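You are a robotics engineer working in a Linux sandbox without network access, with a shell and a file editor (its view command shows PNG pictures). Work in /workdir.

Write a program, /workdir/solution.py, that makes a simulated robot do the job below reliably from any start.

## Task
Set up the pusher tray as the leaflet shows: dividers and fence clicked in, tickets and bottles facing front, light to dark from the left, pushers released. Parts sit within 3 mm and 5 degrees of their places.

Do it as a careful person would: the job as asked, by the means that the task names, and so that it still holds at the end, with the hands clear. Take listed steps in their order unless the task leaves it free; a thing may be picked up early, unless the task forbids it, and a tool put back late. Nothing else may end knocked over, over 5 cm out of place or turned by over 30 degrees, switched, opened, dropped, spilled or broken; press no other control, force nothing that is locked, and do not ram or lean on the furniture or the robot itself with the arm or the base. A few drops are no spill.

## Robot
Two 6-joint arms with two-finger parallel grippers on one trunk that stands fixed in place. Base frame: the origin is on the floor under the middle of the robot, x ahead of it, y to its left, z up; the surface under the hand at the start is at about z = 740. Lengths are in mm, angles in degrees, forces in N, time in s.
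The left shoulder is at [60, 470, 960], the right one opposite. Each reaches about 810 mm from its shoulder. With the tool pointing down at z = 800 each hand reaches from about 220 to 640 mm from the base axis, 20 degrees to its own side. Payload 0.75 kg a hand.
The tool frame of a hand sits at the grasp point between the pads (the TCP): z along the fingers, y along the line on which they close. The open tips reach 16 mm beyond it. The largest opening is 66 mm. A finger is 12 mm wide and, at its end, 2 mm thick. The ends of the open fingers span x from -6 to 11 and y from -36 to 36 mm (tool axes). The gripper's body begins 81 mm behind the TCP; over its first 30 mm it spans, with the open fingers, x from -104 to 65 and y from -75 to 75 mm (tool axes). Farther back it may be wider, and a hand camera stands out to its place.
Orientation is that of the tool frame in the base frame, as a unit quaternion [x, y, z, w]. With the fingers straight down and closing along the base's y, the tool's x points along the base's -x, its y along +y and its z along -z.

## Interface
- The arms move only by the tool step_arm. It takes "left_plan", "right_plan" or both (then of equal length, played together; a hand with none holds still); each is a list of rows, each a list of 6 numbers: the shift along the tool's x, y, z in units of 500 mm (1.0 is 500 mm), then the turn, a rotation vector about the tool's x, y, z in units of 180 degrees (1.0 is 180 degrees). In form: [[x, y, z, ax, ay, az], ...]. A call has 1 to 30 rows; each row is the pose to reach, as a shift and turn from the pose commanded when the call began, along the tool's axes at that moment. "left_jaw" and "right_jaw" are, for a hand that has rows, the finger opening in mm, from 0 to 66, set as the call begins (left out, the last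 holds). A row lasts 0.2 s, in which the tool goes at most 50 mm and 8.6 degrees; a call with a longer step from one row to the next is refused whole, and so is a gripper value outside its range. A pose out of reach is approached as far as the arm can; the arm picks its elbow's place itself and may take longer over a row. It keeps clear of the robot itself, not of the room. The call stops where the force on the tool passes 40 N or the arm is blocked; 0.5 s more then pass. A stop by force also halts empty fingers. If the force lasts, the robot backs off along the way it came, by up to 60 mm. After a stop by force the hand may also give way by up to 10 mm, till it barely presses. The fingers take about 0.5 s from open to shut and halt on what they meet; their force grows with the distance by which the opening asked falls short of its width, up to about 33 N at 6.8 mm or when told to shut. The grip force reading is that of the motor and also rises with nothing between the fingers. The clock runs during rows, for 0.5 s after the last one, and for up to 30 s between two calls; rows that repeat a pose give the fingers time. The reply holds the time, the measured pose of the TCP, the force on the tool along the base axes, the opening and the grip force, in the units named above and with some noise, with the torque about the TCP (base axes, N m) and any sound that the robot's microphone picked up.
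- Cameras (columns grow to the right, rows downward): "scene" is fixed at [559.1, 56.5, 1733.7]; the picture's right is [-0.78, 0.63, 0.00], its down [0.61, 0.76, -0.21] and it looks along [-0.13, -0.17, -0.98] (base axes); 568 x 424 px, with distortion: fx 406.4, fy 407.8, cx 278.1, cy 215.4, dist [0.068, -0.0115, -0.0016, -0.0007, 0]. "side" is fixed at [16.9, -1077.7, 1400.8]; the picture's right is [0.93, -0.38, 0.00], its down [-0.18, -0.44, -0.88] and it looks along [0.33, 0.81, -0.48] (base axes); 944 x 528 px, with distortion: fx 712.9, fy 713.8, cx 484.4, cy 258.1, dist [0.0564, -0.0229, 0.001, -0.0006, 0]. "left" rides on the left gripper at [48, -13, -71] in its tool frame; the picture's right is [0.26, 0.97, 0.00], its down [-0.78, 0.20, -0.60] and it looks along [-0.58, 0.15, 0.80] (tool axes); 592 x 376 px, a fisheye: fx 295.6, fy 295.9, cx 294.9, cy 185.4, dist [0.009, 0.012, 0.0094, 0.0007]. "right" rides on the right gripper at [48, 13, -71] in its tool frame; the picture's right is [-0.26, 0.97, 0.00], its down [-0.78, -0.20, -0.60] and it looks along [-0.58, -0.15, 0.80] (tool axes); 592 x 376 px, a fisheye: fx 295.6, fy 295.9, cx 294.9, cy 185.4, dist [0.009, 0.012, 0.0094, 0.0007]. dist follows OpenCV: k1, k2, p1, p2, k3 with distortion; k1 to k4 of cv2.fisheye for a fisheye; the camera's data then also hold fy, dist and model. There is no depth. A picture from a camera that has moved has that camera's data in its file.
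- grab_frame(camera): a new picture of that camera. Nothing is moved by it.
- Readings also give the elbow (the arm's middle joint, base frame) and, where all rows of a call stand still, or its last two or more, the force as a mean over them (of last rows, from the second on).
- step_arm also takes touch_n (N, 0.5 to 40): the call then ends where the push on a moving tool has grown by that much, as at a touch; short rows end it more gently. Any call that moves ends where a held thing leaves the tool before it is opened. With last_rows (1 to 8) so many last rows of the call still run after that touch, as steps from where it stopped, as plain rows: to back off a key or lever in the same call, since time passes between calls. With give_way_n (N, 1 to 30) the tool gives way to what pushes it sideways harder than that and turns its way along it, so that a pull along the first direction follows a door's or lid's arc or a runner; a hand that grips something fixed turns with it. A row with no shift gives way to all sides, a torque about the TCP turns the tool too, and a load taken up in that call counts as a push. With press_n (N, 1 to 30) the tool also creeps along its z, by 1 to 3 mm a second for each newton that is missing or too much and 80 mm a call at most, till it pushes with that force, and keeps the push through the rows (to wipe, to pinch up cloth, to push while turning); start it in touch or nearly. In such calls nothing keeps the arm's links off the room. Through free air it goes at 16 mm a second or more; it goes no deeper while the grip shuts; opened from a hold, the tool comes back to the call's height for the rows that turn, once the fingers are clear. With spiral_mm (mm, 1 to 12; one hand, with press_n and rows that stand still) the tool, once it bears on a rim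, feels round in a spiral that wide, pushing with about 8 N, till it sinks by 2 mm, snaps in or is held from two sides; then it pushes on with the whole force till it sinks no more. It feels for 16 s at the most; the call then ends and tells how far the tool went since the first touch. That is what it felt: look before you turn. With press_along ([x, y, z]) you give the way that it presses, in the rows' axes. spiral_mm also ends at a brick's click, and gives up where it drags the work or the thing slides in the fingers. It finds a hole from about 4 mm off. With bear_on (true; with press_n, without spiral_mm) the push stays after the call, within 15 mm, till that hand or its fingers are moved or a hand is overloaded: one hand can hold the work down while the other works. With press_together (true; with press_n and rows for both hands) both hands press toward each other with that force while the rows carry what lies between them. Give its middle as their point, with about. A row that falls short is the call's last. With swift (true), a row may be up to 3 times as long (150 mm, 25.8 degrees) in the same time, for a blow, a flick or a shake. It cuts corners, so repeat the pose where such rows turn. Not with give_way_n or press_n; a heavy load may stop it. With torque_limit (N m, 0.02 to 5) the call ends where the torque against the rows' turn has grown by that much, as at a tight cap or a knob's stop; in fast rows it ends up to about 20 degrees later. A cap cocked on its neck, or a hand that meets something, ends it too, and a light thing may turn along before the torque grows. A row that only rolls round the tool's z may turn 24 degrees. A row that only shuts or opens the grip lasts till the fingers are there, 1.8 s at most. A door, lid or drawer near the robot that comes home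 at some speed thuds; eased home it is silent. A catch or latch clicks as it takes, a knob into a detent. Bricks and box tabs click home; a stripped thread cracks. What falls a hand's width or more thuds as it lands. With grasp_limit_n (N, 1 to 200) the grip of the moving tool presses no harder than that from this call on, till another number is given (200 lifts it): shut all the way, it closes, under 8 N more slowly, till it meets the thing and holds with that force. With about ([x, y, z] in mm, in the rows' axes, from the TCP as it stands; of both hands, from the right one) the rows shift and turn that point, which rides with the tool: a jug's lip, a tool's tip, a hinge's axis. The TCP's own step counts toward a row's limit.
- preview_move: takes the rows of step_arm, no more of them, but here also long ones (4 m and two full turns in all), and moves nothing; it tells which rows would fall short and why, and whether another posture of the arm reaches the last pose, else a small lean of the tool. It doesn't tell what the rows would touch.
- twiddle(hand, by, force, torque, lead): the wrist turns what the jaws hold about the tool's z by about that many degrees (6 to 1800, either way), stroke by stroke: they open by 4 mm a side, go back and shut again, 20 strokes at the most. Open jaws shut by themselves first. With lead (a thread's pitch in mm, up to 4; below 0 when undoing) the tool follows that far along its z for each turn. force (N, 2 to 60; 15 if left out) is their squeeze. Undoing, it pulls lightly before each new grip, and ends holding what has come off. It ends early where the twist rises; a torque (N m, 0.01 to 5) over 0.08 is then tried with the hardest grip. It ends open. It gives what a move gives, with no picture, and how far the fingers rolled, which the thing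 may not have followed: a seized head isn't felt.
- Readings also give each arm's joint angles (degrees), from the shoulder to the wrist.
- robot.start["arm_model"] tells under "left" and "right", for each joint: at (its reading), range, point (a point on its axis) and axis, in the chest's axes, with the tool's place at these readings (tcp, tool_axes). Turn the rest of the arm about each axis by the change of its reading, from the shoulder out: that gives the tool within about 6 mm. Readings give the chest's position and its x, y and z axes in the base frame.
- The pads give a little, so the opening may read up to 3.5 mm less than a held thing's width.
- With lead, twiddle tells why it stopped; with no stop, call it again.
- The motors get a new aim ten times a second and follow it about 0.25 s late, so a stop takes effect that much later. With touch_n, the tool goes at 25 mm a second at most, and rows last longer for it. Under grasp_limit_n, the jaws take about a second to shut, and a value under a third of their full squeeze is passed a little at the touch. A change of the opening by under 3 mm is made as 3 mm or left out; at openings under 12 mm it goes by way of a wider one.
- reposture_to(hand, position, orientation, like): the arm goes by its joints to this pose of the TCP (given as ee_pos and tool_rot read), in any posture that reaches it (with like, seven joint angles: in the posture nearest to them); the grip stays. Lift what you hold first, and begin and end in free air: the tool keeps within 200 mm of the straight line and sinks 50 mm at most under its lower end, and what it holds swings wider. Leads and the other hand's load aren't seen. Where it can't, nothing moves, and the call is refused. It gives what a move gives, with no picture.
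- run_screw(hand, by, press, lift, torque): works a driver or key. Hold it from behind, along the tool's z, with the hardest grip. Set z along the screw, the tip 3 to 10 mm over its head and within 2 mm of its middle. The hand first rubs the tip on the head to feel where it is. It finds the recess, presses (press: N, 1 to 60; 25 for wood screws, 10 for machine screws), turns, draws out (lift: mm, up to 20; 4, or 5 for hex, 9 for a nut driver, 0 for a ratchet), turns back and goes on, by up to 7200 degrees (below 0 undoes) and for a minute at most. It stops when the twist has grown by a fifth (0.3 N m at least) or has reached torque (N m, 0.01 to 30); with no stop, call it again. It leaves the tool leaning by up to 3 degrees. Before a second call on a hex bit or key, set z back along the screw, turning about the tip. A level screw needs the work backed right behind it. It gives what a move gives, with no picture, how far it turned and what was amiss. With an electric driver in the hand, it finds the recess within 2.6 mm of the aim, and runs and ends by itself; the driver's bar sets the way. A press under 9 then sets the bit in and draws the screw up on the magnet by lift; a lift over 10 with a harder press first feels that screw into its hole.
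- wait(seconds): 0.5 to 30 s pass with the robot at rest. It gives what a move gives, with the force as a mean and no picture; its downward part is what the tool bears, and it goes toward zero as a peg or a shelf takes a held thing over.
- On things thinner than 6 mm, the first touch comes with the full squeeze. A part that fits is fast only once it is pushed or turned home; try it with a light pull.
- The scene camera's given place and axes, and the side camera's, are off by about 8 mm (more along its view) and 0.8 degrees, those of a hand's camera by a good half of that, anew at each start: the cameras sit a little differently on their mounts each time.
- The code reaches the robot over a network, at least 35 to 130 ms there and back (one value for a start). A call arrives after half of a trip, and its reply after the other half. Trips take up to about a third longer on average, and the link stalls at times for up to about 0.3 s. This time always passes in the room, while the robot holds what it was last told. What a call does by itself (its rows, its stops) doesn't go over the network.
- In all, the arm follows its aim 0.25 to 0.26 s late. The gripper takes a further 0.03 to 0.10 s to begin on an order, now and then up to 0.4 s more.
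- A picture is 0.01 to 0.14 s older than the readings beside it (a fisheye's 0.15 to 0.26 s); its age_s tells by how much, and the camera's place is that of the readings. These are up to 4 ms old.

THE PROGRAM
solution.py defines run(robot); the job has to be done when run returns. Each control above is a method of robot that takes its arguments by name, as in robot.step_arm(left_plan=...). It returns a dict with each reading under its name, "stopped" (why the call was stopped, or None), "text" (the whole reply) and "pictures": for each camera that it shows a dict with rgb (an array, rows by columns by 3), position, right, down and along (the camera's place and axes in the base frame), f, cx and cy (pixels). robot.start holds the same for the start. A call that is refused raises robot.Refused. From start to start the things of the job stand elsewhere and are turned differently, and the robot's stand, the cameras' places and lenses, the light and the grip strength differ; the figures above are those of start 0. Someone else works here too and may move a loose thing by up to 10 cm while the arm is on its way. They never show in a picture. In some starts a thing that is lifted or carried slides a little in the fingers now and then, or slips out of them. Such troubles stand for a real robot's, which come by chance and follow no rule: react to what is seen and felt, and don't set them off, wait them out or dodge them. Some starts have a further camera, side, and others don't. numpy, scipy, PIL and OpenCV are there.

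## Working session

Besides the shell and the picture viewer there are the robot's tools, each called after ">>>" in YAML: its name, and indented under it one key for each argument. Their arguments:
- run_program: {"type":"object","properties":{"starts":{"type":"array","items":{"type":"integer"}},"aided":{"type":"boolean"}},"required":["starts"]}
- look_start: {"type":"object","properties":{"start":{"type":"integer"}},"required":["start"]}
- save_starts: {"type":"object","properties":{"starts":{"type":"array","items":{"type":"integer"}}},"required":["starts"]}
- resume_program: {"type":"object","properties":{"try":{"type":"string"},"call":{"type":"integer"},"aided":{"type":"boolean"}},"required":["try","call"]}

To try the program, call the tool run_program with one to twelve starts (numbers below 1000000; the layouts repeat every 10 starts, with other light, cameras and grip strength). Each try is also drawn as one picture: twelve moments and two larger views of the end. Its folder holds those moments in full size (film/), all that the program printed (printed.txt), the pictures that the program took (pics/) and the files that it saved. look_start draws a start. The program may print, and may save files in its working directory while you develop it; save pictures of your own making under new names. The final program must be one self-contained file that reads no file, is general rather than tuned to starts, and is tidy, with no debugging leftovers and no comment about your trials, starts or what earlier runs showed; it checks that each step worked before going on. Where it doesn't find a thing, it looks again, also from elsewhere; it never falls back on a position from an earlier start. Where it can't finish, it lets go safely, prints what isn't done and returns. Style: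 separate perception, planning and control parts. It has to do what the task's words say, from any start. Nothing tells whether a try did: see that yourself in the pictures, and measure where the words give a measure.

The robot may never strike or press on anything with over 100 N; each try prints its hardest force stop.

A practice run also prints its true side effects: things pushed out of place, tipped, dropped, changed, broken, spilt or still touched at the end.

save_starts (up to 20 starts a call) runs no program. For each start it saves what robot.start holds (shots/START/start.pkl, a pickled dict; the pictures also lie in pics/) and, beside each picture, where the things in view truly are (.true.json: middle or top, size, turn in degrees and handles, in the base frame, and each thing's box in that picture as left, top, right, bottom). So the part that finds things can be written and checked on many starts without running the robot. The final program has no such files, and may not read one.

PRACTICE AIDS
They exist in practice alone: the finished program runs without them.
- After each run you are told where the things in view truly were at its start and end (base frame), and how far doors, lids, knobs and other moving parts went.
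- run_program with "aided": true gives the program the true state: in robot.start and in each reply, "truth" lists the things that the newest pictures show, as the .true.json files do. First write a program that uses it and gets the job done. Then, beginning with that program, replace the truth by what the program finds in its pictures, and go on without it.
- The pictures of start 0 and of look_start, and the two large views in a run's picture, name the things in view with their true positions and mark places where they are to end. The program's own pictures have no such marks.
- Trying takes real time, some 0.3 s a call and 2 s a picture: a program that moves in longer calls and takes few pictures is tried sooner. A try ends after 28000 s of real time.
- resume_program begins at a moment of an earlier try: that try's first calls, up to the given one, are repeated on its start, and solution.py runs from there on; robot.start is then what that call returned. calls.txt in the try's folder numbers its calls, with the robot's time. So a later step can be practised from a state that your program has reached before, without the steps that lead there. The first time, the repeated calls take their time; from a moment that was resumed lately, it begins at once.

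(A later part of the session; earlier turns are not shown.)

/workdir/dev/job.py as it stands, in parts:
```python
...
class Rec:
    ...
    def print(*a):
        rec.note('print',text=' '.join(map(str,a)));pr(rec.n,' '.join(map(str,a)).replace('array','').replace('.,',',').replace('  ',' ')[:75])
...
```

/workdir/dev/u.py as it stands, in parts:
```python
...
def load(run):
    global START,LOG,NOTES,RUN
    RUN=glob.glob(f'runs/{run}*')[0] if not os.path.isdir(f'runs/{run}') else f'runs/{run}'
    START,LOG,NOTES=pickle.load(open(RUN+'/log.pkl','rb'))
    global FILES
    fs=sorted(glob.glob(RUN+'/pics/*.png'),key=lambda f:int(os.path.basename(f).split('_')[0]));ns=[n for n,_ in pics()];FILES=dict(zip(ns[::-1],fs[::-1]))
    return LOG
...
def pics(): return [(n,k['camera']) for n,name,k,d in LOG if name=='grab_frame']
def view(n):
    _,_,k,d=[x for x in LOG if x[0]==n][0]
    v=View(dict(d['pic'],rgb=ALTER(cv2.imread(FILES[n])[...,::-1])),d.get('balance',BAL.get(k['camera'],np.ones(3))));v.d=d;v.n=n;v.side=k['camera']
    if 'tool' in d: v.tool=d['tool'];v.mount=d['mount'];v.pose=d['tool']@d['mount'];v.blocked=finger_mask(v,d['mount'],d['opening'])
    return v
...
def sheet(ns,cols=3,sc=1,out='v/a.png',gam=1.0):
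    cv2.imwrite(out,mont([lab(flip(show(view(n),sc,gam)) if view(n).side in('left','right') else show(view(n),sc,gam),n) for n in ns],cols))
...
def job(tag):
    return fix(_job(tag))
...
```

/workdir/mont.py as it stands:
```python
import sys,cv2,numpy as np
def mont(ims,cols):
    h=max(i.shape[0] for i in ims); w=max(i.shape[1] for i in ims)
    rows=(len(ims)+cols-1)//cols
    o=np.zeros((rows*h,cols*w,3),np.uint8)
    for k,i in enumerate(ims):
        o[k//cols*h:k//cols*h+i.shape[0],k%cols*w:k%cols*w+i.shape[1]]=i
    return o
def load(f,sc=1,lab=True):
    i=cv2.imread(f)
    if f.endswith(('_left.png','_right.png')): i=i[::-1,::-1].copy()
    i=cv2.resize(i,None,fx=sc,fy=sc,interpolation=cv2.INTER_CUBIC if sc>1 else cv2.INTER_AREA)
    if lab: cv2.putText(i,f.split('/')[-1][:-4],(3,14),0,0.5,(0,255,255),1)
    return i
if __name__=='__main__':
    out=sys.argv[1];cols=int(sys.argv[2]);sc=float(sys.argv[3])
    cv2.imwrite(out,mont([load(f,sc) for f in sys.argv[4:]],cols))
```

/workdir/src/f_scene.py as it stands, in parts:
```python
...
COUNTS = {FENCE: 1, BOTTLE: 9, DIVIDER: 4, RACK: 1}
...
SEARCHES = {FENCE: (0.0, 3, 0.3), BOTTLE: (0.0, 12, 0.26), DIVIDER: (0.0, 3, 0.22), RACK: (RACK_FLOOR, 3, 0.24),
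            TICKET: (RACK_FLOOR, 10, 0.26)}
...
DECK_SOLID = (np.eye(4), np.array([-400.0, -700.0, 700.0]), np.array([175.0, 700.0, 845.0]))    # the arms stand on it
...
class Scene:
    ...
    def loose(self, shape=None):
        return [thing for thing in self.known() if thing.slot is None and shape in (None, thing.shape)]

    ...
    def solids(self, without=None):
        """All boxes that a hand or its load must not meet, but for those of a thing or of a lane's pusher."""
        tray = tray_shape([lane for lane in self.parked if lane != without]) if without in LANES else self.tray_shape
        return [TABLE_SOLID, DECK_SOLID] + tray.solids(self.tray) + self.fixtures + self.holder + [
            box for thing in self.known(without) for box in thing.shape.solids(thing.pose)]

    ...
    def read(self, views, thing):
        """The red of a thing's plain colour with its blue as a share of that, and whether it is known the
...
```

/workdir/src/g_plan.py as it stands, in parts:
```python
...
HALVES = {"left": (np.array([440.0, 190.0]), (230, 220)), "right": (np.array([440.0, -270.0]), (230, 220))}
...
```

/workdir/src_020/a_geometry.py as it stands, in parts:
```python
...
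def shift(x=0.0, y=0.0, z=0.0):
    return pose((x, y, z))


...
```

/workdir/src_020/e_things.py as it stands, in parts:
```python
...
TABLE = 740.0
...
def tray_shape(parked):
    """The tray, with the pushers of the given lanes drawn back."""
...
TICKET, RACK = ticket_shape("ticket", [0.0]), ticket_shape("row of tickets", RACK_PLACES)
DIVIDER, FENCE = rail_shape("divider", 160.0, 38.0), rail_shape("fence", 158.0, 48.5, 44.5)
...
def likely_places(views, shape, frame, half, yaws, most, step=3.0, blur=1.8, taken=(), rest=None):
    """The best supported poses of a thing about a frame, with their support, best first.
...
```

>>> run_program:
  starts: [5058,120,121,122,123,124,125,126,127,129]
  aided: true

```text
start 5058: the program ran to its end; ended at 1658 s after 902 calls; force stops 0; side effects: none; picture: runs/027_start5058/film.png
truly, at the start (base frame, mm): pusher tray middle [447.0, -39.0, 749.0], turned -95.0 degrees; ivory price ticket middle [298.0, 194.0, 766.0], turned -83.0 degrees; flat ivory foundation bottle middle [345.0, -237.0, 787.0], turned -97.0 degrees; flat ivory foundation bottle middle [420.0, -399.0, 787.0], turned -93.0 degrees; flat ivory foundation bottle middle [549.0, -327.0, 787.0], turned -87.0 degrees; tan price ticket middle [307.0, 124.0, 766.0], turned -83.0 degrees; flat tan foundation bottle middle [282.0, -222.0, 787.0], turned -90.0 degrees; flat tan foundation bottle middle [405.0, -206.0, 787.0], turned -73.0 degrees; flat tan foundation bottle middle [472.0, -320.0, 787.0], turned -71.0 degrees; cocoa price ticket middle [290.0, 263.0, 766.0], turned -83.0 degrees; flat cocoa foundation bottle middle [302.0, -410.0, 787.0], turned -83.0 degrees; flat cocoa foundation bottle middle [341.0, -318.0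, 787.0], turned -68.0 degrees; flat cocoa foundation bottle middle [464.0, -195.0, 787.0], turned -66.0 degrees; lane divider middle [480.0, 287.0, 759.0], turned -86.0 degrees; lane divider middle [537.0, 236.0, 759.0], turned -80.0 degrees; lane divider middle [476.0, 145.0, 759.0], turned -95.0 degrees
truly, at the end (base frame, mm): pusher tray middle [447.0, -39.0, 749.0], turned -95.0 degrees; ivory price ticket middle [353.0, 22.0, 767.0], turned -95.0 degrees; flat ivory foundation bottle middle [389.0, 18.0, 805.0], turned -95.0 degrees; flat ivory foundation bottle middle [441.0, 13.0, 805.0], turned -95.0 degrees; flat ivory foundation bottle middle [415.0, 15.0, 805.0], turned -95.0 degrees; tan price ticket middle [349.0, -30.0, 767.0], turned -95.0 degrees; flat tan foundation bottle middle [436.0, -37.0, 805.0], turned -95.0 degrees; flat tan foundation bottle middle [385.0, -35.0, 805.0], turned -95.0 degrees; flat tan foundation bottle middle [432.0, -91.0, 805.0], turned -95.0 degrees; cocoa price ticket middle [343.0, -81.0, 767.0], turned -95.0 degrees; flat cocoa foundation bottle middle [411.0, -36.0, 805.0], turned -95.0 degrees; flat cocoa foundation bottle middle [406.0, -89.0, 805.0], turned -95.0 degrees; flat cocoa foundation bottle middle [380.0, -86.0, 805.0], turned -95.0 degrees; lane divider middle [471.0, 37.0, 771.0], turned -95.0 degrees; lane divider middle [466.0, -14.0, 771.0], turned -95.0 degrees; lane divider middle [461.0, -66.0, 771.0], turned -95.0 degrees
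377 DROP tan bottle [ 434. -202. 790.]
379 Trouble: made-up slip
395 find tan bottle (([ 431, -201, 787.]), 0, 16)
486 DROP tan bottle [ 304. -214. 794.]
488 Trouble: made-up slip
501 find tan bottle (([ 318, -145, 754.]), 91, 146)
550 DROP cocoa bottle [ 455. -309. 828.]
552 Trouble: made-up slip
565 find cocoa bottle (([ 425, -210, 753.]), 91, 1)
606 DROP ivory bottle [ 389. -404. 790.]
608 Trouble: made-up slip
623 find ivory bottle (([ 432, -482, 754.]), 92, 171)
663 Trouble: the ivory bottle is not where it was
676 find ivory bottle (([ 349, -244, 754.]), 92, -45)
calls 902 cpu 265

start 120: the program ran to its end; ended at 1681 s after 916 calls; force stops 0; side effects: none; picture: runs/027_start120/film.png
truly, at the start (base frame, mm): pusher tray middle [392.0, -78.0, 749.0], turned -89.0 degrees; ivory price ticket middle [304.0, 185.0, 766.0], turned -102.0 degrees; flat ivory foundation bottle middle [321.0, -239.0, 787.0], turned -73.0 degrees; flat ivory foundation bottle middle [421.0, -391.0, 787.0], turned -77.0 degrees; flat ivory foundation bottle middle [468.0, -303.0, 787.0], turned -112.0 degrees; tan price ticket middle [290.0, 117.0, 766.0], turned -102.0 degrees; flat tan foundation bottle middle [315.0, -303.0, 787.0], turned -100.0 degrees; flat tan foundation bottle middle [377.0, -241.0, 787.0], turned -86.0 degrees; flat tan foundation bottle middle [591.0, -313.0, 787.0], turned -78.0 degrees; cocoa price ticket middle [319.0, 254.0, 766.0], turned -102.0 degrees; flat cocoa foundation bottle middle [332.0, -377.0, 787.0], turned -74.0 degrees; flat cocoa foundation bottle middle [380.0, -310.0, 787.0], turned -77.0 degrees; flat cocoa foundation bottle middle [554.0, -189.0, 787.0], turned -91.0 degrees; lane divider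 middle [514.0, 277.0, 759.0], turned -67.0 degrees; lane divider middle [507.0, 207.0, 759.0], turned -84.0 degrees; lane divider middle [492.0, 149.0, 759.0], turned -95.0 degrees
truly, at the end (base frame, mm): pusher tray middle [392.0, -78.0, 749.0], turned -89.0 degrees; ivory price ticket middle [291.0, -28.0, 767.0], turned -89.0 degrees; flat ivory foundation bottle middle [329.0, -27.0, 805.0], turned -89.0 degrees; flat ivory foundation bottle middle [381.0, -26.0, 805.0], turned -89.0 degrees; flat ivory foundation bottle middle [355.0, -27.0, 805.0], turned -89.0 degrees; tan price ticket middle [294.0, -79.0, 767.0], turned -89.0 degrees; flat tan foundation bottle middle [356.0, -78.0, 805.0], turned -89.0 degrees; flat tan foundation bottle middle [330.0, -81.0, 805.0], turned -89.0 degrees; flat tan foundation bottle middle [382.0, -80.0, 805.0], turned -89.0 degrees; cocoa price ticket middle [294.0, -131.0, 767.0], turned -89.0 degrees; flat cocoa foundation bottle middle [383.0, -131.0, 805.0], turned -89.0 degrees; flat cocoa foundation bottle middle [331.0, -132.0, 805.0], turned -89.0 degrees; flat cocoa foundation bottle middle [357.0, -131.0, 805.0], turned -89.0 degrees; lane divider middle [408.0, 0.0, 771.0], turned -89.0 degrees; lane divider middle [409.0, -52.0, 771.0], turned -89.0 degrees; lane divider middle [410.0, -104.0, 771.0], turned -89.0 degrees
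489 DROP ivory bottle [ 433. -371. 814.]
491 Trouble: made-up slip
504 find ivory bottle (([ 384, -289, 753.]), 90, 120)
521 DROP tan bottle [ 613. -289. 817.]
523 Trouble: made-up slip
535 find tan bottle (([ 553, -206, 752.]), 89, -3)
548 DROP cocoa bottle [ 349. -402. 815.]
550 Trouble: made-up slip
562 find cocoa bottle LOST
573 find cocoa bottle LOST
584 find cocoa bottle (([ 236, -372, 753.]), 89, 97)
619 DROP ivory bottle [ 377. -216. 796.]
621 Trouble: made-up slip
633 find ivory bottle LOST
644 find ivory bottle LOST
655 find ivory bottle (([ 324, -224, 754.]), 89, 114)
calls 916 cpu 371

start 121: the program ran to its end; ended at 1867 s after 722 calls; force stops 0; side effects: none; picture: runs/027_start121/film.png
truly, at the start (base frame, mm): pusher tray middle [400.0, -94.0, 749.0], turned -91.0 degrees; ivory price ticket middle [275.0, 124.0, 766.0], turned -89.0 degrees; flat ivory foundation bottle middle [328.0, -238.0, 787.0], turned -90.0 degrees; flat ivory foundation bottle middle [414.0, -375.0, 787.0], turned -122.0 degrees; flat ivory foundation bottle middle [469.0, -305.0, 787.0], turned -82.0 degrees; tan price ticket middle [276.0, 54.0, 766.0], turned -89.0 degrees; flat tan foundation bottle middle [270.0, -233.0, 787.0], turned -82.0 degrees; flat tan foundation bottle middle [401.0, -229.0, 787.0], turned -79.0 degrees; flat tan foundation bottle middle [514.0, -396.0, 787.0], turned -90.0 degrees; cocoa price ticket middle [274.0, 194.0, 766.0], turned -89.0 degrees; flat cocoa foundation bottle middle [326.0, -333.0, 787.0], turned -106.0 degrees; flat cocoa foundation bottle middle [385.0, -299.0, 787.0], turned -80.0 degrees; flat cocoa foundation bottle middle [518.0, -233.0, 787.0], turned -83.0 degrees; lane divider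 middle [542.0, 259.0, 759.0], turned -88.0 degrees; lane divider middle [597.0, 192.0, 759.0], turned -96.0 degrees; lane divider middle [547.0, 145.0, 759.0], turned -92.0 degrees
truly, at the end (base frame, mm): pusher tray middle [400.0, -94.0, 749.0], turned -91.0 degrees; ivory price ticket middle [302.0, -40.0, 767.0], turned -91.0 degrees; flat ivory foundation bottle middle [341.0, -41.0, 805.0], turned -92.0 degrees; flat ivory foundation bottle middle [414.0, -375.0, 787.0], turned -122.0 degrees; flat ivory foundation bottle middle [469.0, -305.0, 787.0], turned -82.0 degrees; tan price ticket middle [301.0, -92.0, 767.0], turned -91.0 degrees; flat tan foundation bottle middle [270.0, -233.0, 787.0], turned -82.0 degrees; flat tan foundation bottle middle [453.0, -226.0, 762.0], turned -26.0 degrees; flat tan foundation bottle middle [514.0, -396.0, 787.0], turned -90.0 degrees; cocoa price ticket middle [300.0, -145.0, 767.0], turned -91.0 degrees; flat cocoa foundation bottle middle [326.0, -333.0, 787.0], turned -106.0 degrees; flat cocoa foundation bottle middle [385.0, -299.0, 787.0], turned -80.0 degrees; flat cocoa foundation bottle middle [557.0, -231.0, 781.0], turned -87.0 degrees; lane divider middle [418.0, -16.0, 771.0], turned -91.0 degrees; lane divider middle [417.0, -68.0, 771.0], turned -91.0 degrees; lane divider middle [417.0, -120.0, 771.0], turned -91.0 degrees
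410 DROP tan bottle [ 397. -218. 806.]
412 Trouble: made-up slip
425 find tan bottle (([ 449, -228, 763.]), 90, 63)
437 Trouble: the cocoa bottle is not where it was
453 find cocoa bottle LOST
464 find cocoa bottle LOST
475 find cocoa bottle LOST
475 Trouble: the cocoa bottle cannot be found
488 find cocoa bottle LOST
499 find cocoa bottle LOST
510 find cocoa bottle LOST
510 Trouble: the cocoa bottle cannot be found
523 find cocoa bottle LOST
534 find cocoa bottle LOST
545 find cocoa bottle LOST
545 Trouble: the cocoa bottle cannot be found
558 find cocoa bottle LOST
569 find cocoa bottle LOST
580 find cocoa bottle LOST
580 Trouble: the cocoa bottle cannot be found
593 find cocoa bottle LOST
604 find cocoa bottle LOST
615 find cocoa bottle LOST
615 Trouble: the cocoa bottle cannot be found
628 find cocoa bottle LOST
639 find cocoa bottle LOST
650 find cocoa bottle LOST
650 Trouble: the cocoa bottle cannot be found
663 find cocoa bottle LOST
674 find cocoa bottle LOST
685 find cocoa bottle LOST
685 Trouble: the cocoa bottle cannot be found
698 find cocoa bottle LOST
709 find cocoa bottle LOST
720 find cocoa bottle LOST
720 Trouble: the cocoa bottle cannot be found
722 Not done: tan bottle 1, cocoa bottle 1, ivory bottle 2, tan bottle 2, cocoa
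calls 722 cpu 873

start 122: the program ran to its end; ended at 1878 s after 976 calls; force stops 0; side effects: none; picture: runs/027_start122/film.png
truly, at the start (base frame, mm): pusher tray middle [441.0, -39.0, 749.0], turned -89.0 degrees; ivory price ticket middle [284.0, 122.0, 766.0], turned -88.0 degrees; flat ivory foundation bottle middle [343.0, -189.0, 787.0], turned -115.0 degrees; flat ivory foundation bottle middle [438.0, -403.0, 787.0], turned -74.0 degrees; flat ivory foundation bottle middle [597.0, -312.0, 787.0], turned -103.0 degrees; tan price ticket middle [287.0, 52.0, 766.0], turned -88.0 degrees; flat tan foundation bottle middle [306.0, -275.0, 787.0], turned -59.0 degrees; flat tan foundation bottle middle [402.0, -215.0, 787.0], turned -75.0 degrees; flat tan foundation bottle middle [476.0, -296.0, 787.0], turned -86.0 degrees; cocoa price ticket middle [281.0, 192.0, 766.0], turned -88.0 degrees; flat cocoa foundation bottle middle [281.0, -351.0, 787.0], turned -104.0 degrees; flat cocoa foundation bottle middle [400.0, -312.0, 787.0], turned -92.0 degrees; flat cocoa foundation bottle middle [529.0, -194.0, 787.0], turned -99.0 degrees; lane divider middle [516.0, 264.0, 759.0], turned -77.0 degrees; lane divider middle [560.0, 188.0, 759.0], turned -93.0 degrees; lane divider middle [496.0, 140.0, 759.0], turned -86.0 degrees
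truly, at the end (base frame, mm): pusher tray middle [440.0, -39.0, 749.0], turned -89.0 degrees; ivory price ticket middle [341.0, 12.0, 767.0], turned -89.0 degrees; flat ivory foundation bottle middle [429.0, 11.0, 805.0], turned -89.0 degrees; flat ivory foundation bottle middle [403.0, 12.0, 805.0], turned -89.0 degrees; flat ivory foundation bottle middle [377.0, 10.0, 805.0], turned -89.0 degrees; tan price ticket middle [341.0, -40.0, 767.0], turned -89.0 degrees; flat tan foundation bottle middle [430.0, -39.0, 805.0], turned -89.0 degrees; flat tan foundation bottle middle [378.0, -41.0, 805.0], turned -89.0 degrees; flat tan foundation bottle middle [404.0, -40.0, 805.0], turned -89.0 degrees; cocoa price ticket middle [342.0, -92.0, 767.0], turned -89.0 degrees; flat cocoa foundation bottle middle [431.0, -92.0, 805.0], turned -89.0 degrees; flat cocoa foundation bottle middle [405.0, -92.0, 805.0], turned -89.0 degrees; flat cocoa foundation bottle middle [379.0, -93.0, 805.0], turned -89.0 degrees; lane divider middle [456.0, 39.0, 771.0], turned -89.0 degrees; lane divider middle [457.0, -13.0, 771.0], turned -89.0 degrees; lane divider middle [458.0, -65.0, 771.0], turned -89.0 degrees
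382 DROP ivory bottle [ 348. -208. 801.]
384 Trouble: made-up slip
407 find tan bottle (([ 359, -295, 753.]), 92, 98)
407 find ivory bottle (([ 250, -302, 753.]), 90, -64)
645 DROP ivory bottle [ 327. -186. 792.]
647 Trouble: made-up slip
661 find ivory bottle (([ 272, -184, 753.]), 91, -138)
738 DROP tan bottle [ 411. -294. 817.]
740 Trouble: made-up slip
752 find tan bottle (([ 456, -256, 753.]), 91, 2)
787 DROP ivory bottle [ 344. -206. 803.]
789 Trouble: made-up slip
803 find ivory bottle LOST
814 find ivory bottle LOST
825 find ivory bottle (([ 408, -230, 764.]), 76, 147)
calls 976 cpu 520

start 123: the program ran to its end; ended at 2145 s after 1078 calls; force stops 0; side effects: none; picture: runs/027_start123/film.png
truly, at the start (base frame, mm): pusher tray middle [394.0, -65.0, 749.0], turned -100.0 degrees; ivory price ticket middle [291.0, 188.0, 766.0], turned -102.0 degrees; flat ivory foundation bottle middle [347.0, -225.0, 787.0], turned -86.0 degrees; flat ivory foundation bottle middle [443.0, -378.0, 787.0], turned -77.0 degrees; flat ivory foundation bottle middle [473.0, -309.0, 787.0], turned -88.0 degrees; tan price ticket middle [276.0, 120.0, 766.0], turned -102.0 degrees; flat tan foundation bottle middle [325.0, -305.0, 787.0], turned -84.0 degrees; flat tan foundation bottle middle [432.0, -238.0, 787.0], turned -86.0 degrees; flat tan foundation bottle middle [585.0, -370.0, 787.0], turned -76.0 degrees; cocoa price ticket middle [305.0, 257.0, 766.0], turned -102.0 degrees; flat cocoa foundation bottle middle [281.0, -333.0, 787.0], turned -90.0 degrees; flat cocoa foundation bottle middle [373.0, -350.0, 787.0], turned -96.0 degrees; flat cocoa foundation bottle middle [516.0, -225.0, 787.0], turned -78.0 degrees; lane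 divider middle [427.0, 309.0, 759.0], turned -89.0 degrees; lane divider middle [504.0, 236.0, 759.0], turned -99.0 degrees; lane divider middle [494.0, 154.0, 759.0], turned -89.0 degrees
truly, at the end (base frame, mm): pusher tray middle [394.0, -65.0, 749.0], turned -100.0 degrees; ivory price ticket middle [305.0, 3.0, 767.0], turned -100.0 degrees; flat ivory foundation bottle middle [367.0, -9.0, 805.0], turned -100.0 degrees; flat ivory foundation bottle middle [342.0, -3.0, 805.0], turned -100.0 degrees; flat ivory foundation bottle middle [393.0, -12.0, 805.0], turned -100.0 degrees; tan price ticket middle [297.0, -47.0, 767.0], turned -100.0 degrees; flat tan foundation bottle middle [333.0, -55.0, 805.0], turned -100.0 degrees; flat tan foundation bottle middle [384.0, -62.0, 805.0], turned -100.0 degrees; flat tan foundation bottle middle [359.0, -58.0, 805.0], turned -100.0 degrees; cocoa price ticket middle [288.0, -99.0, 767.0], turned -100.0 degrees; flat cocoa foundation bottle middle [350.0, -111.0, 805.0], turned -100.0 degrees; flat cocoa foundation bottle middle [375.0, -116.0, 805.0], turned -100.0 degrees; flat cocoa foundation bottle middle [324.0, -106.0, 805.0], turned -100.0 degrees; lane divider middle [425.0, 8.0, 771.0], turned -100.0 degrees; lane divider middle [416.0, -43.0, 771.0], turned -100.0 degrees; lane divider middle [407.0, -94.0, 771.0], turned -100.0 degrees
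336 DROP ivory bottle [ 373. -215. 820.]
338 Trouble: made-up slip
350 find ivory bottle LOST
361 find ivory bottle LOST
372 find ivory bottle (([ 332, -188, 762.]), 81, -109)
405 DROP ivory bottle [ 481. -280. 820.]
407 Trouble: made-up slip
419 find ivory bottle (([ 550, -273, 753.]), 91, 44)
430 find cocoa bottle (([ 524, -215, 787.]), 0, 10)
490 DROP tan bottle [ 432. -224. 796.]
492 Trouble: made-up slip
505 find tan bottle (([ 367, -184, 753.]), 91, 10)
524 Trouble: the ivory bottle is not where it was
536 find ivory bottle LOST
547 find ivory bottle LOST
558 find ivory bottle LOST
558 Trouble: the ivory bottle cannot be found
570 find ivory bottle LOST
581 find ivory bottle LOST
592 find ivory bottle (([ 312, -201, 755.]), 89, -33)
860 DROP ivory bottle [ 513. -208. 808.]
862 Trouble: made-up slip
875 find ivory bottle (([ 438, -227, 763.]), 90, 128)
886 find tan bottle (([ 354, -190, 754.]), 89, 141)
calls 1078 cpu 582

start 124: the program ran to its end; ended at 1903 s after 690 calls; force stops 0; side effects: none; picture: runs/027_start124/film.png
truly, at the start (base frame, mm): pusher tray middle [384.0, -68.0, 749.0], turned -79.0 degrees; ivory price ticket middle [301.0, 195.0, 766.0], turned -107.0 degrees; flat ivory foundation bottle middle [347.0, -238.0, 787.0], turned -78.0 degrees; flat ivory foundation bottle middle [422.0, -378.0, 787.0], turned -70.0 degrees; flat ivory foundation bottle middle [503.0, -308.0, 787.0], turned -68.0 degrees; tan price ticket middle [280.0, 129.0, 766.0], turned -107.0 degrees; flat tan foundation bottle middle [321.0, -319.0, 787.0], turned -89.0 degrees; flat tan foundation bottle middle [446.0, -242.0, 787.0], turned -71.0 degrees; flat tan foundation bottle middle [541.0, -413.0, 787.0], turned -75.0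 degrees; cocoa price ticket middle [321.0, 262.0, 766.0], turned -107.0 degrees; flat cocoa foundation bottle middle [289.0, -403.0, 787.0], turned -110.0 degrees; flat cocoa foundation bottle middle [383.0, -307.0, 787.0], turned -81.0 degrees; flat cocoa foundation bottle middle [508.0, -244.0, 787.0], turned -93.0 degrees; lane divider middle [552.0, 285.0, 759.0], turned -101.0 degrees; lane divider middle [569.0, 211.0, 759.0], turned -73.0 degrees; lane divider middle [522.0, 138.0, 759.0], turned -87.0 degrees
truly, at the end (base frame, mm): pusher tray middle [384.0, -68.0, 749.0], turned -79.0 degrees; ivory price ticket middle [277.0, -34.0, 767.0], turned -79.0 degrees; flat ivory foundation bottle middle [307.0, -201.0, 769.0], turned -176.0 degrees; flat ivory foundation bottle middle [422.0, -378.0, 787.0], turned -70.0 degrees; flat ivory foundation bottle middle [503.0, -308.0, 787.0], turned -68.0 degrees; tan price ticket middle [286.0, -85.0, 767.0], turned -79.0 degrees; flat tan foundation bottle middle [321.0, -319.0, 787.0], turned -89.0 degrees; flat tan foundation bottle middle [446.0, -242.0, 787.0], turned -71.0 degrees; flat tan foundation bottle middle [541.0, -413.0, 787.0], turned -75.0 degrees; cocoa price ticket middle [294.0, -137.0, 767.0], turned -80.0 degrees; flat cocoa foundation bottle middle [289.0, -403.0, 787.0], turned -110.0 degrees; flat cocoa foundation bottle middle [383.0, -307.0, 787.0], turned -81.0 degrees; flat cocoa foundation bottle middle [508.0, -244.0, 787.0], turned -93.0 degrees; lane divider middle [386.0, 12.0, 771.0], turned -79.0 degrees; lane divider middle [396.0, -39.0, 771.0], turned -79.0 degrees; lane divider middle [405.0, -90.0, 771.0], turned -79.0 degrees
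380 DROP ivory bottle [ 329. -235. 823.]
382 Trouble: made-up slip
394 find ivory bottle LOST
405 find ivory bottle LOST
416 find ivory bottle LOST
416 Trouble: the ivory bottle cannot be found
428 find ivory bottle LOST
439 find ivory bottle LOST
450 find ivory bottle LOST
450 Trouble: the ivory bottle cannot be found
462 find ivory bottle LOST
473 find ivory bottle LOST
484 find ivory bottle LOST
484 Trouble: the ivory bottle cannot be found
496 find ivory bottle LOST
507 find ivory bottle LOST
518 find ivory bottle LOST
518 Trouble: the ivory bottle cannot be found
530 find ivory bottle LOST
541 find ivory bottle LOST
552 find ivory bottle LOST
552 Trouble: the ivory bottle cannot be found
564 find ivory bottle LOST
575 find ivory bottle LOST
586 find ivory bottle LOST
586 Trouble: the ivory bottle cannot be found
598 find ivory bottle LOST
609 find ivory bottle LOST
620 find ivory bottle LOST
620 Trouble: the ivory bottle cannot be found
632 find ivory bottle LOST
643 find ivory bottle LOST
654 find ivory bottle LOST
654 Trouble: the ivory bottle cannot be found
666 find ivory bottle LOST
677 find ivory bottle LOST
688 find ivory bottle LOST
688 Trouble: the ivory bottle cannot be found
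690 Not done: ivory bottle 1, tan bottle 1, cocoa bottle 1, ivory bottle 2, tan
calls 690 cpu 874

start 125: the program ran to its end; ended at 1739 s after 977 calls; force stops 0; side effects: none; picture: runs/027_start125/film.png
truly, at the start (base frame, mm): pusher tray middle [406.0, -64.0, 749.0], turned -82.0 degrees; ivory price ticket middle [316.0, 162.0, 766.0], turned -97.0 degrees; flat ivory foundation bottle middle [333.0, -216.0, 787.0], turned -59.0 degrees; flat ivory foundation bottle middle [435.0, -412.0, 787.0], turned -80.0 degrees; flat ivory foundation bottle middle [473.0, -318.0, 787.0], turned -81.0 degrees; tan price ticket middle [308.0, 93.0, 766.0], turned -97.0 degrees; flat tan foundation bottle middle [347.0, -315.0, 787.0], turned -121.0 degrees; flat tan foundation bottle middle [430.0, -216.0, 787.0], turned -91.0 degrees; flat tan foundation bottle middle [494.0, -390.0, 787.0], turned -73.0 degrees; cocoa price ticket middle [324.0, 232.0, 766.0], turned -97.0 degrees; flat cocoa foundation bottle middle [276.0, -282.0, 787.0], turned -82.0 degrees; flat cocoa foundation bottle middle [408.0, -342.0, 787.0], turned -80.0 degrees; flat cocoa foundation bottle middle [484.0, -213.0, 787.0], turned -92.0 degrees; lane divider middle [561.0, 279.0, 759.0], turned -67.0 degrees; lane divider middle [542.0, 199.0, 759.0], turned -91.0 degrees; lane divider middle [540.0, 149.0, 759.0], turned -89.0 degrees
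truly, at the end (base frame, mm): pusher tray middle [406.0, -64.0, 749.0], turned -82.0 degrees; ivory price ticket middle [301.0, -27.0, 767.0], turned -82.0 degrees; flat ivory foundation bottle middle [389.0, -15.0, 805.0], turned -82.0 degrees; flat ivory foundation bottle middle [363.0, -19.0, 805.0], turned -82.0 degrees; flat ivory foundation bottle middle [337.0, -22.0, 805.0], turned -82.0 degrees; tan price ticket middle [309.0, -78.0, 767.0], turned -82.0 degrees; flat tan foundation bottle middle [371.0, -71.0, 805.0], turned -82.0 degrees; flat tan foundation bottle middle [345.0, -74.0, 805.0], turned -82.0 degrees; flat tan foundation bottle middle [396.0, -64.0, 805.0], turned -82.0 degrees; cocoa price ticket middle [316.0, -129.0, 767.0], turned -82.0 degrees; flat cocoa foundation bottle middle [378.0, -121.0, 805.0], turned -82.0 degrees; flat cocoa foundation bottle middle [404.0, -118.0, 805.0], turned -82.0 degrees; flat cocoa foundation bottle middle [352.0, -126.0, 805.0], turned -82.0 degrees; lane divider middle [412.0, 16.0, 771.0], turned -82.0 degrees; lane divider middle [420.0, -36.0, 771.0], turned -82.0 degrees; lane divider middle [427.0, -87.0, 771.0], turned -82.0 degrees
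96 Trouble: not all parts were made out: divider, divider, row of tickets
433 high ivory ticket 10.2
439 high ivory ticket 8.9
462 DROP ivory bottle [ 313. -208. 829.]
464 Trouble: made-up slip
477 find ivory bottle (([ 260, -108, 754.]), 91, -3)
591 DROP ivory bottle [ 456. -403. 803.]
593 Trouble: made-up slip
605 find ivory bottle (([ 458, -403, 787.]), 0, 23)
695 DROP tan bottle [ 492. -409. 793.]
697 Trouble: made-up slip
713 find tan bottle (([ 412, -452, 754.]), 89, 149)
796 DROP ivory bottle [ 405. -217. 812.]
798 Trouble: made-up slip
811 find ivory bottle (([ 307, -214, 763.]), 91, 92)
calls 977 cpu 499

start 126: the program ran to its end; ended at 1869 s after 909 calls; force stops 0; side effects: none; picture: runs/027_start126/film.png
truly, at the start (base frame, mm): pusher tray middle [372.0, -61.0, 749.0], turned -99.0 degrees; ivory price ticket middle [258.0, 217.0, 766.0], turned -89.0 degrees; flat ivory foundation bottle middle [343.0, -220.0, 787.0], turned -63.0 degrees; flat ivory foundation bottle middle [423.0, -405.0, 787.0], turned -73.0 degrees; flat ivory foundation bottle middle [574.0, -331.0, 787.0], turned -111.0 degrees; tan price ticket middle [259.0, 147.0, 766.0], turned -89.0 degrees; flat tan foundation bottle middle [277.0, -334.0, 787.0], turned -115.0 degrees; flat tan foundation bottle middle [438.0, -231.0, 787.0], turned -87.0 degrees; flat tan foundation bottle middle [513.0, -381.0, 787.0], turned -121.0 degrees; cocoa price ticket middle [257.0, 287.0, 766.0], turned -89.0 degrees; flat cocoa foundation bottle middle [298.0, -415.0, 787.0], turned -99.0 degrees; flat cocoa foundation bottle middle [357.0, -298.0, 787.0], turned -73.0 degrees; flat cocoa foundation bottle middle [526.0, -232.0, 787.0], turned -129.0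 degrees; lane divider middle [594.0, 273.0, 759.0], turned -67.0 degrees; lane divider middle [545.0, 205.0, 759.0], turned -90.0 degrees; lane divider middle [468.0, 149.0, 759.0], turned -87.0 degrees
truly, at the end (base frame, mm): pusher tray middle [372.0, -61.0, 749.0], turned -99.0 degrees; ivory price ticket middle [281.0, 6.0, 767.0], turned -99.0 degrees; flat ivory foundation bottle middle [319.0, 1.0, 805.0], turned -99.0 degrees; flat ivory foundation bottle middle [376.0, -9.0, 805.0], turned -99.0 degrees; flat ivory foundation bottle middle [347.0, -4.0, 805.0], turned -99.0 degrees; tan price ticket middle [274.0, -46.0, 767.0], turned -99.0 degrees; flat tan foundation bottle middle [340.0, -56.0, 805.0], turned -99.0 degrees; flat tan foundation bottle middle [311.0, -53.0, 805.0], turned -99.0 degrees; flat tan foundation bottle middle [366.0, -61.0, 805.0], turned -99.0 degrees; cocoa price ticket middle [266.0, -97.0, 767.0], turned -99.0 degrees; flat cocoa foundation bottle middle [263.0, -517.0, 753.0], turned -39.0 degrees; flat cocoa foundation bottle middle [302.0, -104.0, 805.0], turned -99.0 degrees; flat cocoa foundation bottle middle [330.0, -108.0, 805.0], turned -99.0 degrees; lane divider middle [400.0, 14.0, 771.0], turned -99.0 degrees; lane divider middle [392.0, -38.0, 771.0], turned -99.0 degrees; lane divider middle [384.0, -89.0, 771.0], turned -99.0 degrees
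492 DROP ivory bottle [ 425. -381. 804.]
494 Trouble: made-up slip
507 find ivory bottle (([ 419, -284, 764.]), 90, 15)
525 DROP tan bottle [ 506. -363. 817.]
527 Trouble: made-up slip
540 find tan bottle (([ 557, -277, 753.]), 91, -177)
552 DROP cocoa bottle [ 313. -425. 787.]
554 Trouble: made-up slip
569 find cocoa bottle LOST
580 find cocoa bottle LOST
591 find cocoa bottle LOST
591 Trouble: the cocoa bottle cannot be found
603 find cocoa bottle LOST
614 find cocoa bottle LOST
625 find cocoa bottle LOST
625 Trouble: the cocoa bottle cannot be found
637 find cocoa bottle LOST
648 find cocoa bottle LOST
659 find cocoa bottle LOST
659 Trouble: the cocoa bottle cannot be found
671 find cocoa bottle (([ 258, -517, 749.]), 90, 138)
703 DROP ivory bottle [ 339. -195. 803.]
705 Trouble: made-up slip
717 find ivory bottle LOST
728 find ivory bottle LOST
739 find ivory bottle LOST
739 Trouble: the ivory bottle cannot be found
751 find ivory bottle LOST
762 find ivory bottle LOST
773 find ivory bottle (([ 438, -194, 754.]), 91, -14)
894 Trouble: no hand can bring a part to the place of the cocoa bottle 3
907 Trouble: no hand can bring a part to the place of the cocoa bottle 3
909 Not done: cocoa bottle 3, release of 3 pushers
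calls 909 cpu 541

start 127: the program ran to its end; ended at 1677 s after 889 calls; force stops 0; side effects: none; picture: runs/027_start127/film.png
truly, at the start (base frame, mm): pusher tray middle [469.0, -83.0, 749.0], turned -98.0 degrees; ivory price ticket middle [340.0, 211.0, 766.0], turned -80.0 degrees; flat ivory foundation bottle middle [301.0, -232.0, 787.0], turned -56.0 degrees; flat ivory foundation bottle middle [470.0, -401.0, 787.0], turned -74.0 degrees; flat ivory foundation bottle middle [564.0, -319.0, 787.0], turned -68.0 degrees; tan price ticket middle [352.0, 142.0, 766.0], turned -80.0 degrees; flat tan foundation bottle middle [367.0, -247.0, 787.0], turned -73.0 degrees; flat tan foundation bottle middle [445.0, -233.0, 787.0], turned -61.0 degrees; flat tan foundation bottle middle [558.0, -398.0, 787.0], turned -93.0 degrees; cocoa price ticket middle [328.0, 280.0, 766.0], turned -80.0 degrees; flat cocoa foundation bottle middle [360.0, -375.0, 787.0], turned -70.0 degrees; flat cocoa foundation bottle middle [491.0, -310.0, 787.0], turned -91.0 degrees; flat cocoa foundation bottle middle [501.0, -235.0, 787.0], turned -87.0 degrees; lane divider middle [564.0, 285.0, 759.0], turned -69.0 degrees; lane divider middle [573.0, 223.0, 759.0], turned -95.0 degrees; lane divider middle [504.0, 61.0, 759.0], turned -80.0 degrees
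truly, at the end (base frame, mm): pusher tray middle [469.0, -84.0, 749.0], turned -98.0 degrees; ivory price ticket middle [379.0, -17.0, 767.0], turned -98.0 degrees; flat ivory foundation bottle middle [415.0, -23.0, 805.0], turned -98.0 degrees; flat ivory foundation bottle middle [466.0, -31.0, 805.0], turned -98.0 degrees; flat ivory foundation bottle middle [440.0, -27.0, 805.0], turned -98.0 degrees; tan price ticket middle [372.0, -70.0, 767.0], turned -98.0 degrees; flat tan foundation bottle middle [407.0, -74.0, 805.0], turned -98.0 degrees; flat tan foundation bottle middle [459.0, -83.0, 805.0], turned -98.0 degrees; flat tan foundation bottle middle [433.0, -79.0, 805.0], turned -98.0 degrees; cocoa price ticket middle [364.0, -121.0, 767.0], turned -99.0 degrees; flat cocoa foundation bottle middle [451.0, -135.0, 805.0], turned -98.0 degrees; flat cocoa foundation bottle middle [426.0, -130.0, 805.0], turned -98.0 degrees; flat cocoa foundation bottle middle [400.0, -126.0, 805.0], turned -98.0 degrees; lane divider middle [497.0, -9.0, 771.0], turned -98.0 degrees; lane divider middle [490.0, -60.0, 771.0], turned -99.0 degrees; lane divider middle [475.0, -163.0, 771.0], turned -98.0 degrees
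380 DROP tan bottle [ 438. -218. 817.]
382 Trouble: made-up slip
395 find tan bottle (([ 397, -254, 752.]), 91, -107)
528 DROP cocoa bottle [ 484. -329. 792.]
530 Trouble: made-up slip
543 find cocoa bottle (([ 558, -384, 754.]), 91, -113)
559 DROP cocoa bottle [ 351. -363. 810.]
561 Trouble: made-up slip
574 find cocoa bottle (([ 350, -277, 765.]), 90, 21)
675 Trouble: the cocoa bottle is not where it was
691 find cocoa bottle (([ 331, -285, 762.]), 89, 21)
725 DROP cocoa bottle [ 285. -257. 810.]
727 Trouble: made-up slip
740 find cocoa bottle LOST
751 find cocoa bottle LOST
762 find cocoa bottle (([ 286, -258, 787.]), 0, 80)
calls 889 cpu 324

start 129: the program ran to its end; ended at 1820 s after 858 calls; force stops 0; side effects: none; picture: runs/027_start129/film.png
truly, at the start (base frame, mm): pusher tray middle [397.0, -43.0, 749.0], turned -89.0 degrees; ivory price ticket middle [301.0, 175.0, 766.0], turned -104.0 degrees; flat ivory foundation bottle middle [293.0, -212.0, 787.0], turned -87.0 degrees; flat ivory foundation bottle middle [408.0, -379.0, 787.0], turned -107.0 degrees; flat ivory foundation bottle middle [500.0, -312.0, 787.0], turned -115.0 degrees; tan price ticket middle [283.0, 107.0, 766.0], turned -104.0 degrees; flat tan foundation bottle middle [332.0, -314.0, 787.0], turned -102.0 degrees; flat tan foundation bottle middle [357.0, -209.0, 787.0], turned -87.0 degrees; flat tan foundation bottle middle [569.0, -364.0, 787.0], turned -73.0 degrees; cocoa price ticket middle [318.0, 243.0, 766.0], turned -104.0 degrees; flat cocoa foundation bottle middle [299.0, -408.0, 787.0], turned -115.0 degrees; flat cocoa foundation bottle middle [418.0, -186.0, 787.0], turned -104.0 degrees; flat cocoa foundation bottle middle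 [414.0, -266.0, 787.0], turned -105.0 degrees; lane divider middle [495.0, 308.0, 759.0], turned -97.0 degrees; lane divider middle [571.0, 232.0, 759.0], turned -63.0 degrees; lane divider middle [505.0, 155.0, 759.0], turned -90.0 degrees
truly, at the end (base frame, mm): pusher tray middle [396.0, -43.0, 749.0], turned -89.0 degrees; ivory price ticket middle [297.0, 9.0, 767.0], turned -89.0 degrees; flat ivory foundation bottle middle [450.0, -187.0, 753.0], turned -91.0 degrees; flat ivory foundation bottle middle [363.0, 9.0, 805.0], turned -90.0 degrees; flat ivory foundation bottle middle [552.0, -232.0, 762.0], turned 72.0 degrees; tan price ticket middle [297.0, -44.0, 767.0], turned -89.0 degrees; flat tan foundation bottle middle [335.0, -43.0, 805.0], turned -90.0 degrees; flat tan foundation bottle middle [363.0, -44.0, 805.0], turned -90.0 degrees; flat tan foundation bottle middle [577.0, -260.0, 762.0], turned 54.0 degrees; cocoa price ticket middle [298.0, -96.0, 767.0], turned -89.0 degrees; flat cocoa foundation bottle middle [362.0, -95.0, 805.0], turned -90.0 degrees; flat cocoa foundation bottle middle [336.0, 11.0, 805.0], turned -89.0 degrees; flat cocoa foundation bottle middle [336.0, -96.0, 805.0], turned -90.0 degrees; lane divider middle [413.0, 35.0, 771.0], turned -90.0 degrees; lane divider middle [413.0, -17.0, 771.0], turned -89.0 degrees; lane divider middle [414.0, -69.0, 771.0], turned -90.0 degrees
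338 DROP ivory bottle [ 304. -198. 830.]
340 Trouble: made-up slip
353 find ivory bottle (([ 376, -220, 788.]), 0, -27)
365 DROP ivory bottle [ 366. -231. 813.]
367 Trouble: made-up slip
379 find ivory bottle (([ 272, -286, 754.]), 90, -40)
379 find tan bottle LOST
390 find tan bottle LOST
401 find tan bottle LOST
401 Trouble: the tan bottle cannot be found
413 find tan bottle LOST
424 find tan bottle LOST
435 find tan bottle LOST
435 Trouble: the tan bottle cannot be found
447 find tan bottle LOST
458 find tan bottle LOST
469 find tan bottle LOST
469 Trouble: the tan bottle cannot be found
481 find tan bottle LOST
492 find tan bottle LOST
503 find tan bottle LOST
503 Trouble: the tan bottle cannot be found
515 find tan bottle (([ 337, -203, 754.]), 90, 12)
545 DROP ivory bottle [ 517. -298. 811.]
547 Trouble: made-up slip
560 find ivory bottle (([ 561, -233, 763.]), 91, -26)
686 DROP tan bottle [ 575. -339. 818.]
688 Trouble: made-up slip
700 find tan bottle (([ 579, -259, 764.]), 90, -6)
828 Trouble: the right hand has missed the tan bottle
853 Trouble: the right hand has missed the tan bottle
858 Not done: ivory bottle 3, tan bottle 3, cocoa bottle 3, release of 3 pusher
calls 858 cpu 600
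```

```bash
cd /workdir && cat > dev/n33.py <<'X'
exec(open('/workdir/dev/u.py').read())
load('027_start125');n0=[x[0] for x in NOTES if x[1]=='check survey'][0];ns=[n for n,c in pics() if n>n0][:10];print(ns,view(ns[0]).balance)
sheet(ns[:4],2,1.0)
V=[view(n) for n in ns[:5]];S=job('divider 4').scene
for sh in (DIVIDER,RACK,FENCE):
    h,step,least=SEARCHES[sh]
    print(sh.name,least,[(p[:2,3].round().tolist(),round(s,2)) for p,s in likely_places(V,sh,shift(*HALVES['left'][0],TABLE+h),HALVES['left'][1],np.arange(-180,0,step),COUNTS[sh]+2,taken=[DECK_SOLID]+S.tray_shape.solids(S.tray)+S.fixtures[:1]+(FENCE.solids(S.loose(FENCE)[0].pose) if sh is not FENCE else []))])
X
python3 dev/n33.py
```

```text
[55, 57, 59, 61, 63, 66, 68, 70, 72, 74] [3.48 3.84 4.44]
divider 0.22 [([563.0, 121.0], 0.22), ([539.0, 154.0], 0.22), ([542.0, 202.0], 0.2), ([560.0, 283.0], 0.18), ([473.0, 133.0], 0.12), ([404.0, 115.0], 0.11)]
row of tickets 0.24 [([314.0, 166.0], 0.18), ([416.0, 76.0], 0.14), ([374.0, 289.0], 0.13)]
fence 0.3 [([389.0, 202.0], 0.26), ([539.0, 154.0], 0.2), ([563.0, 121.0], 0.18)]
```

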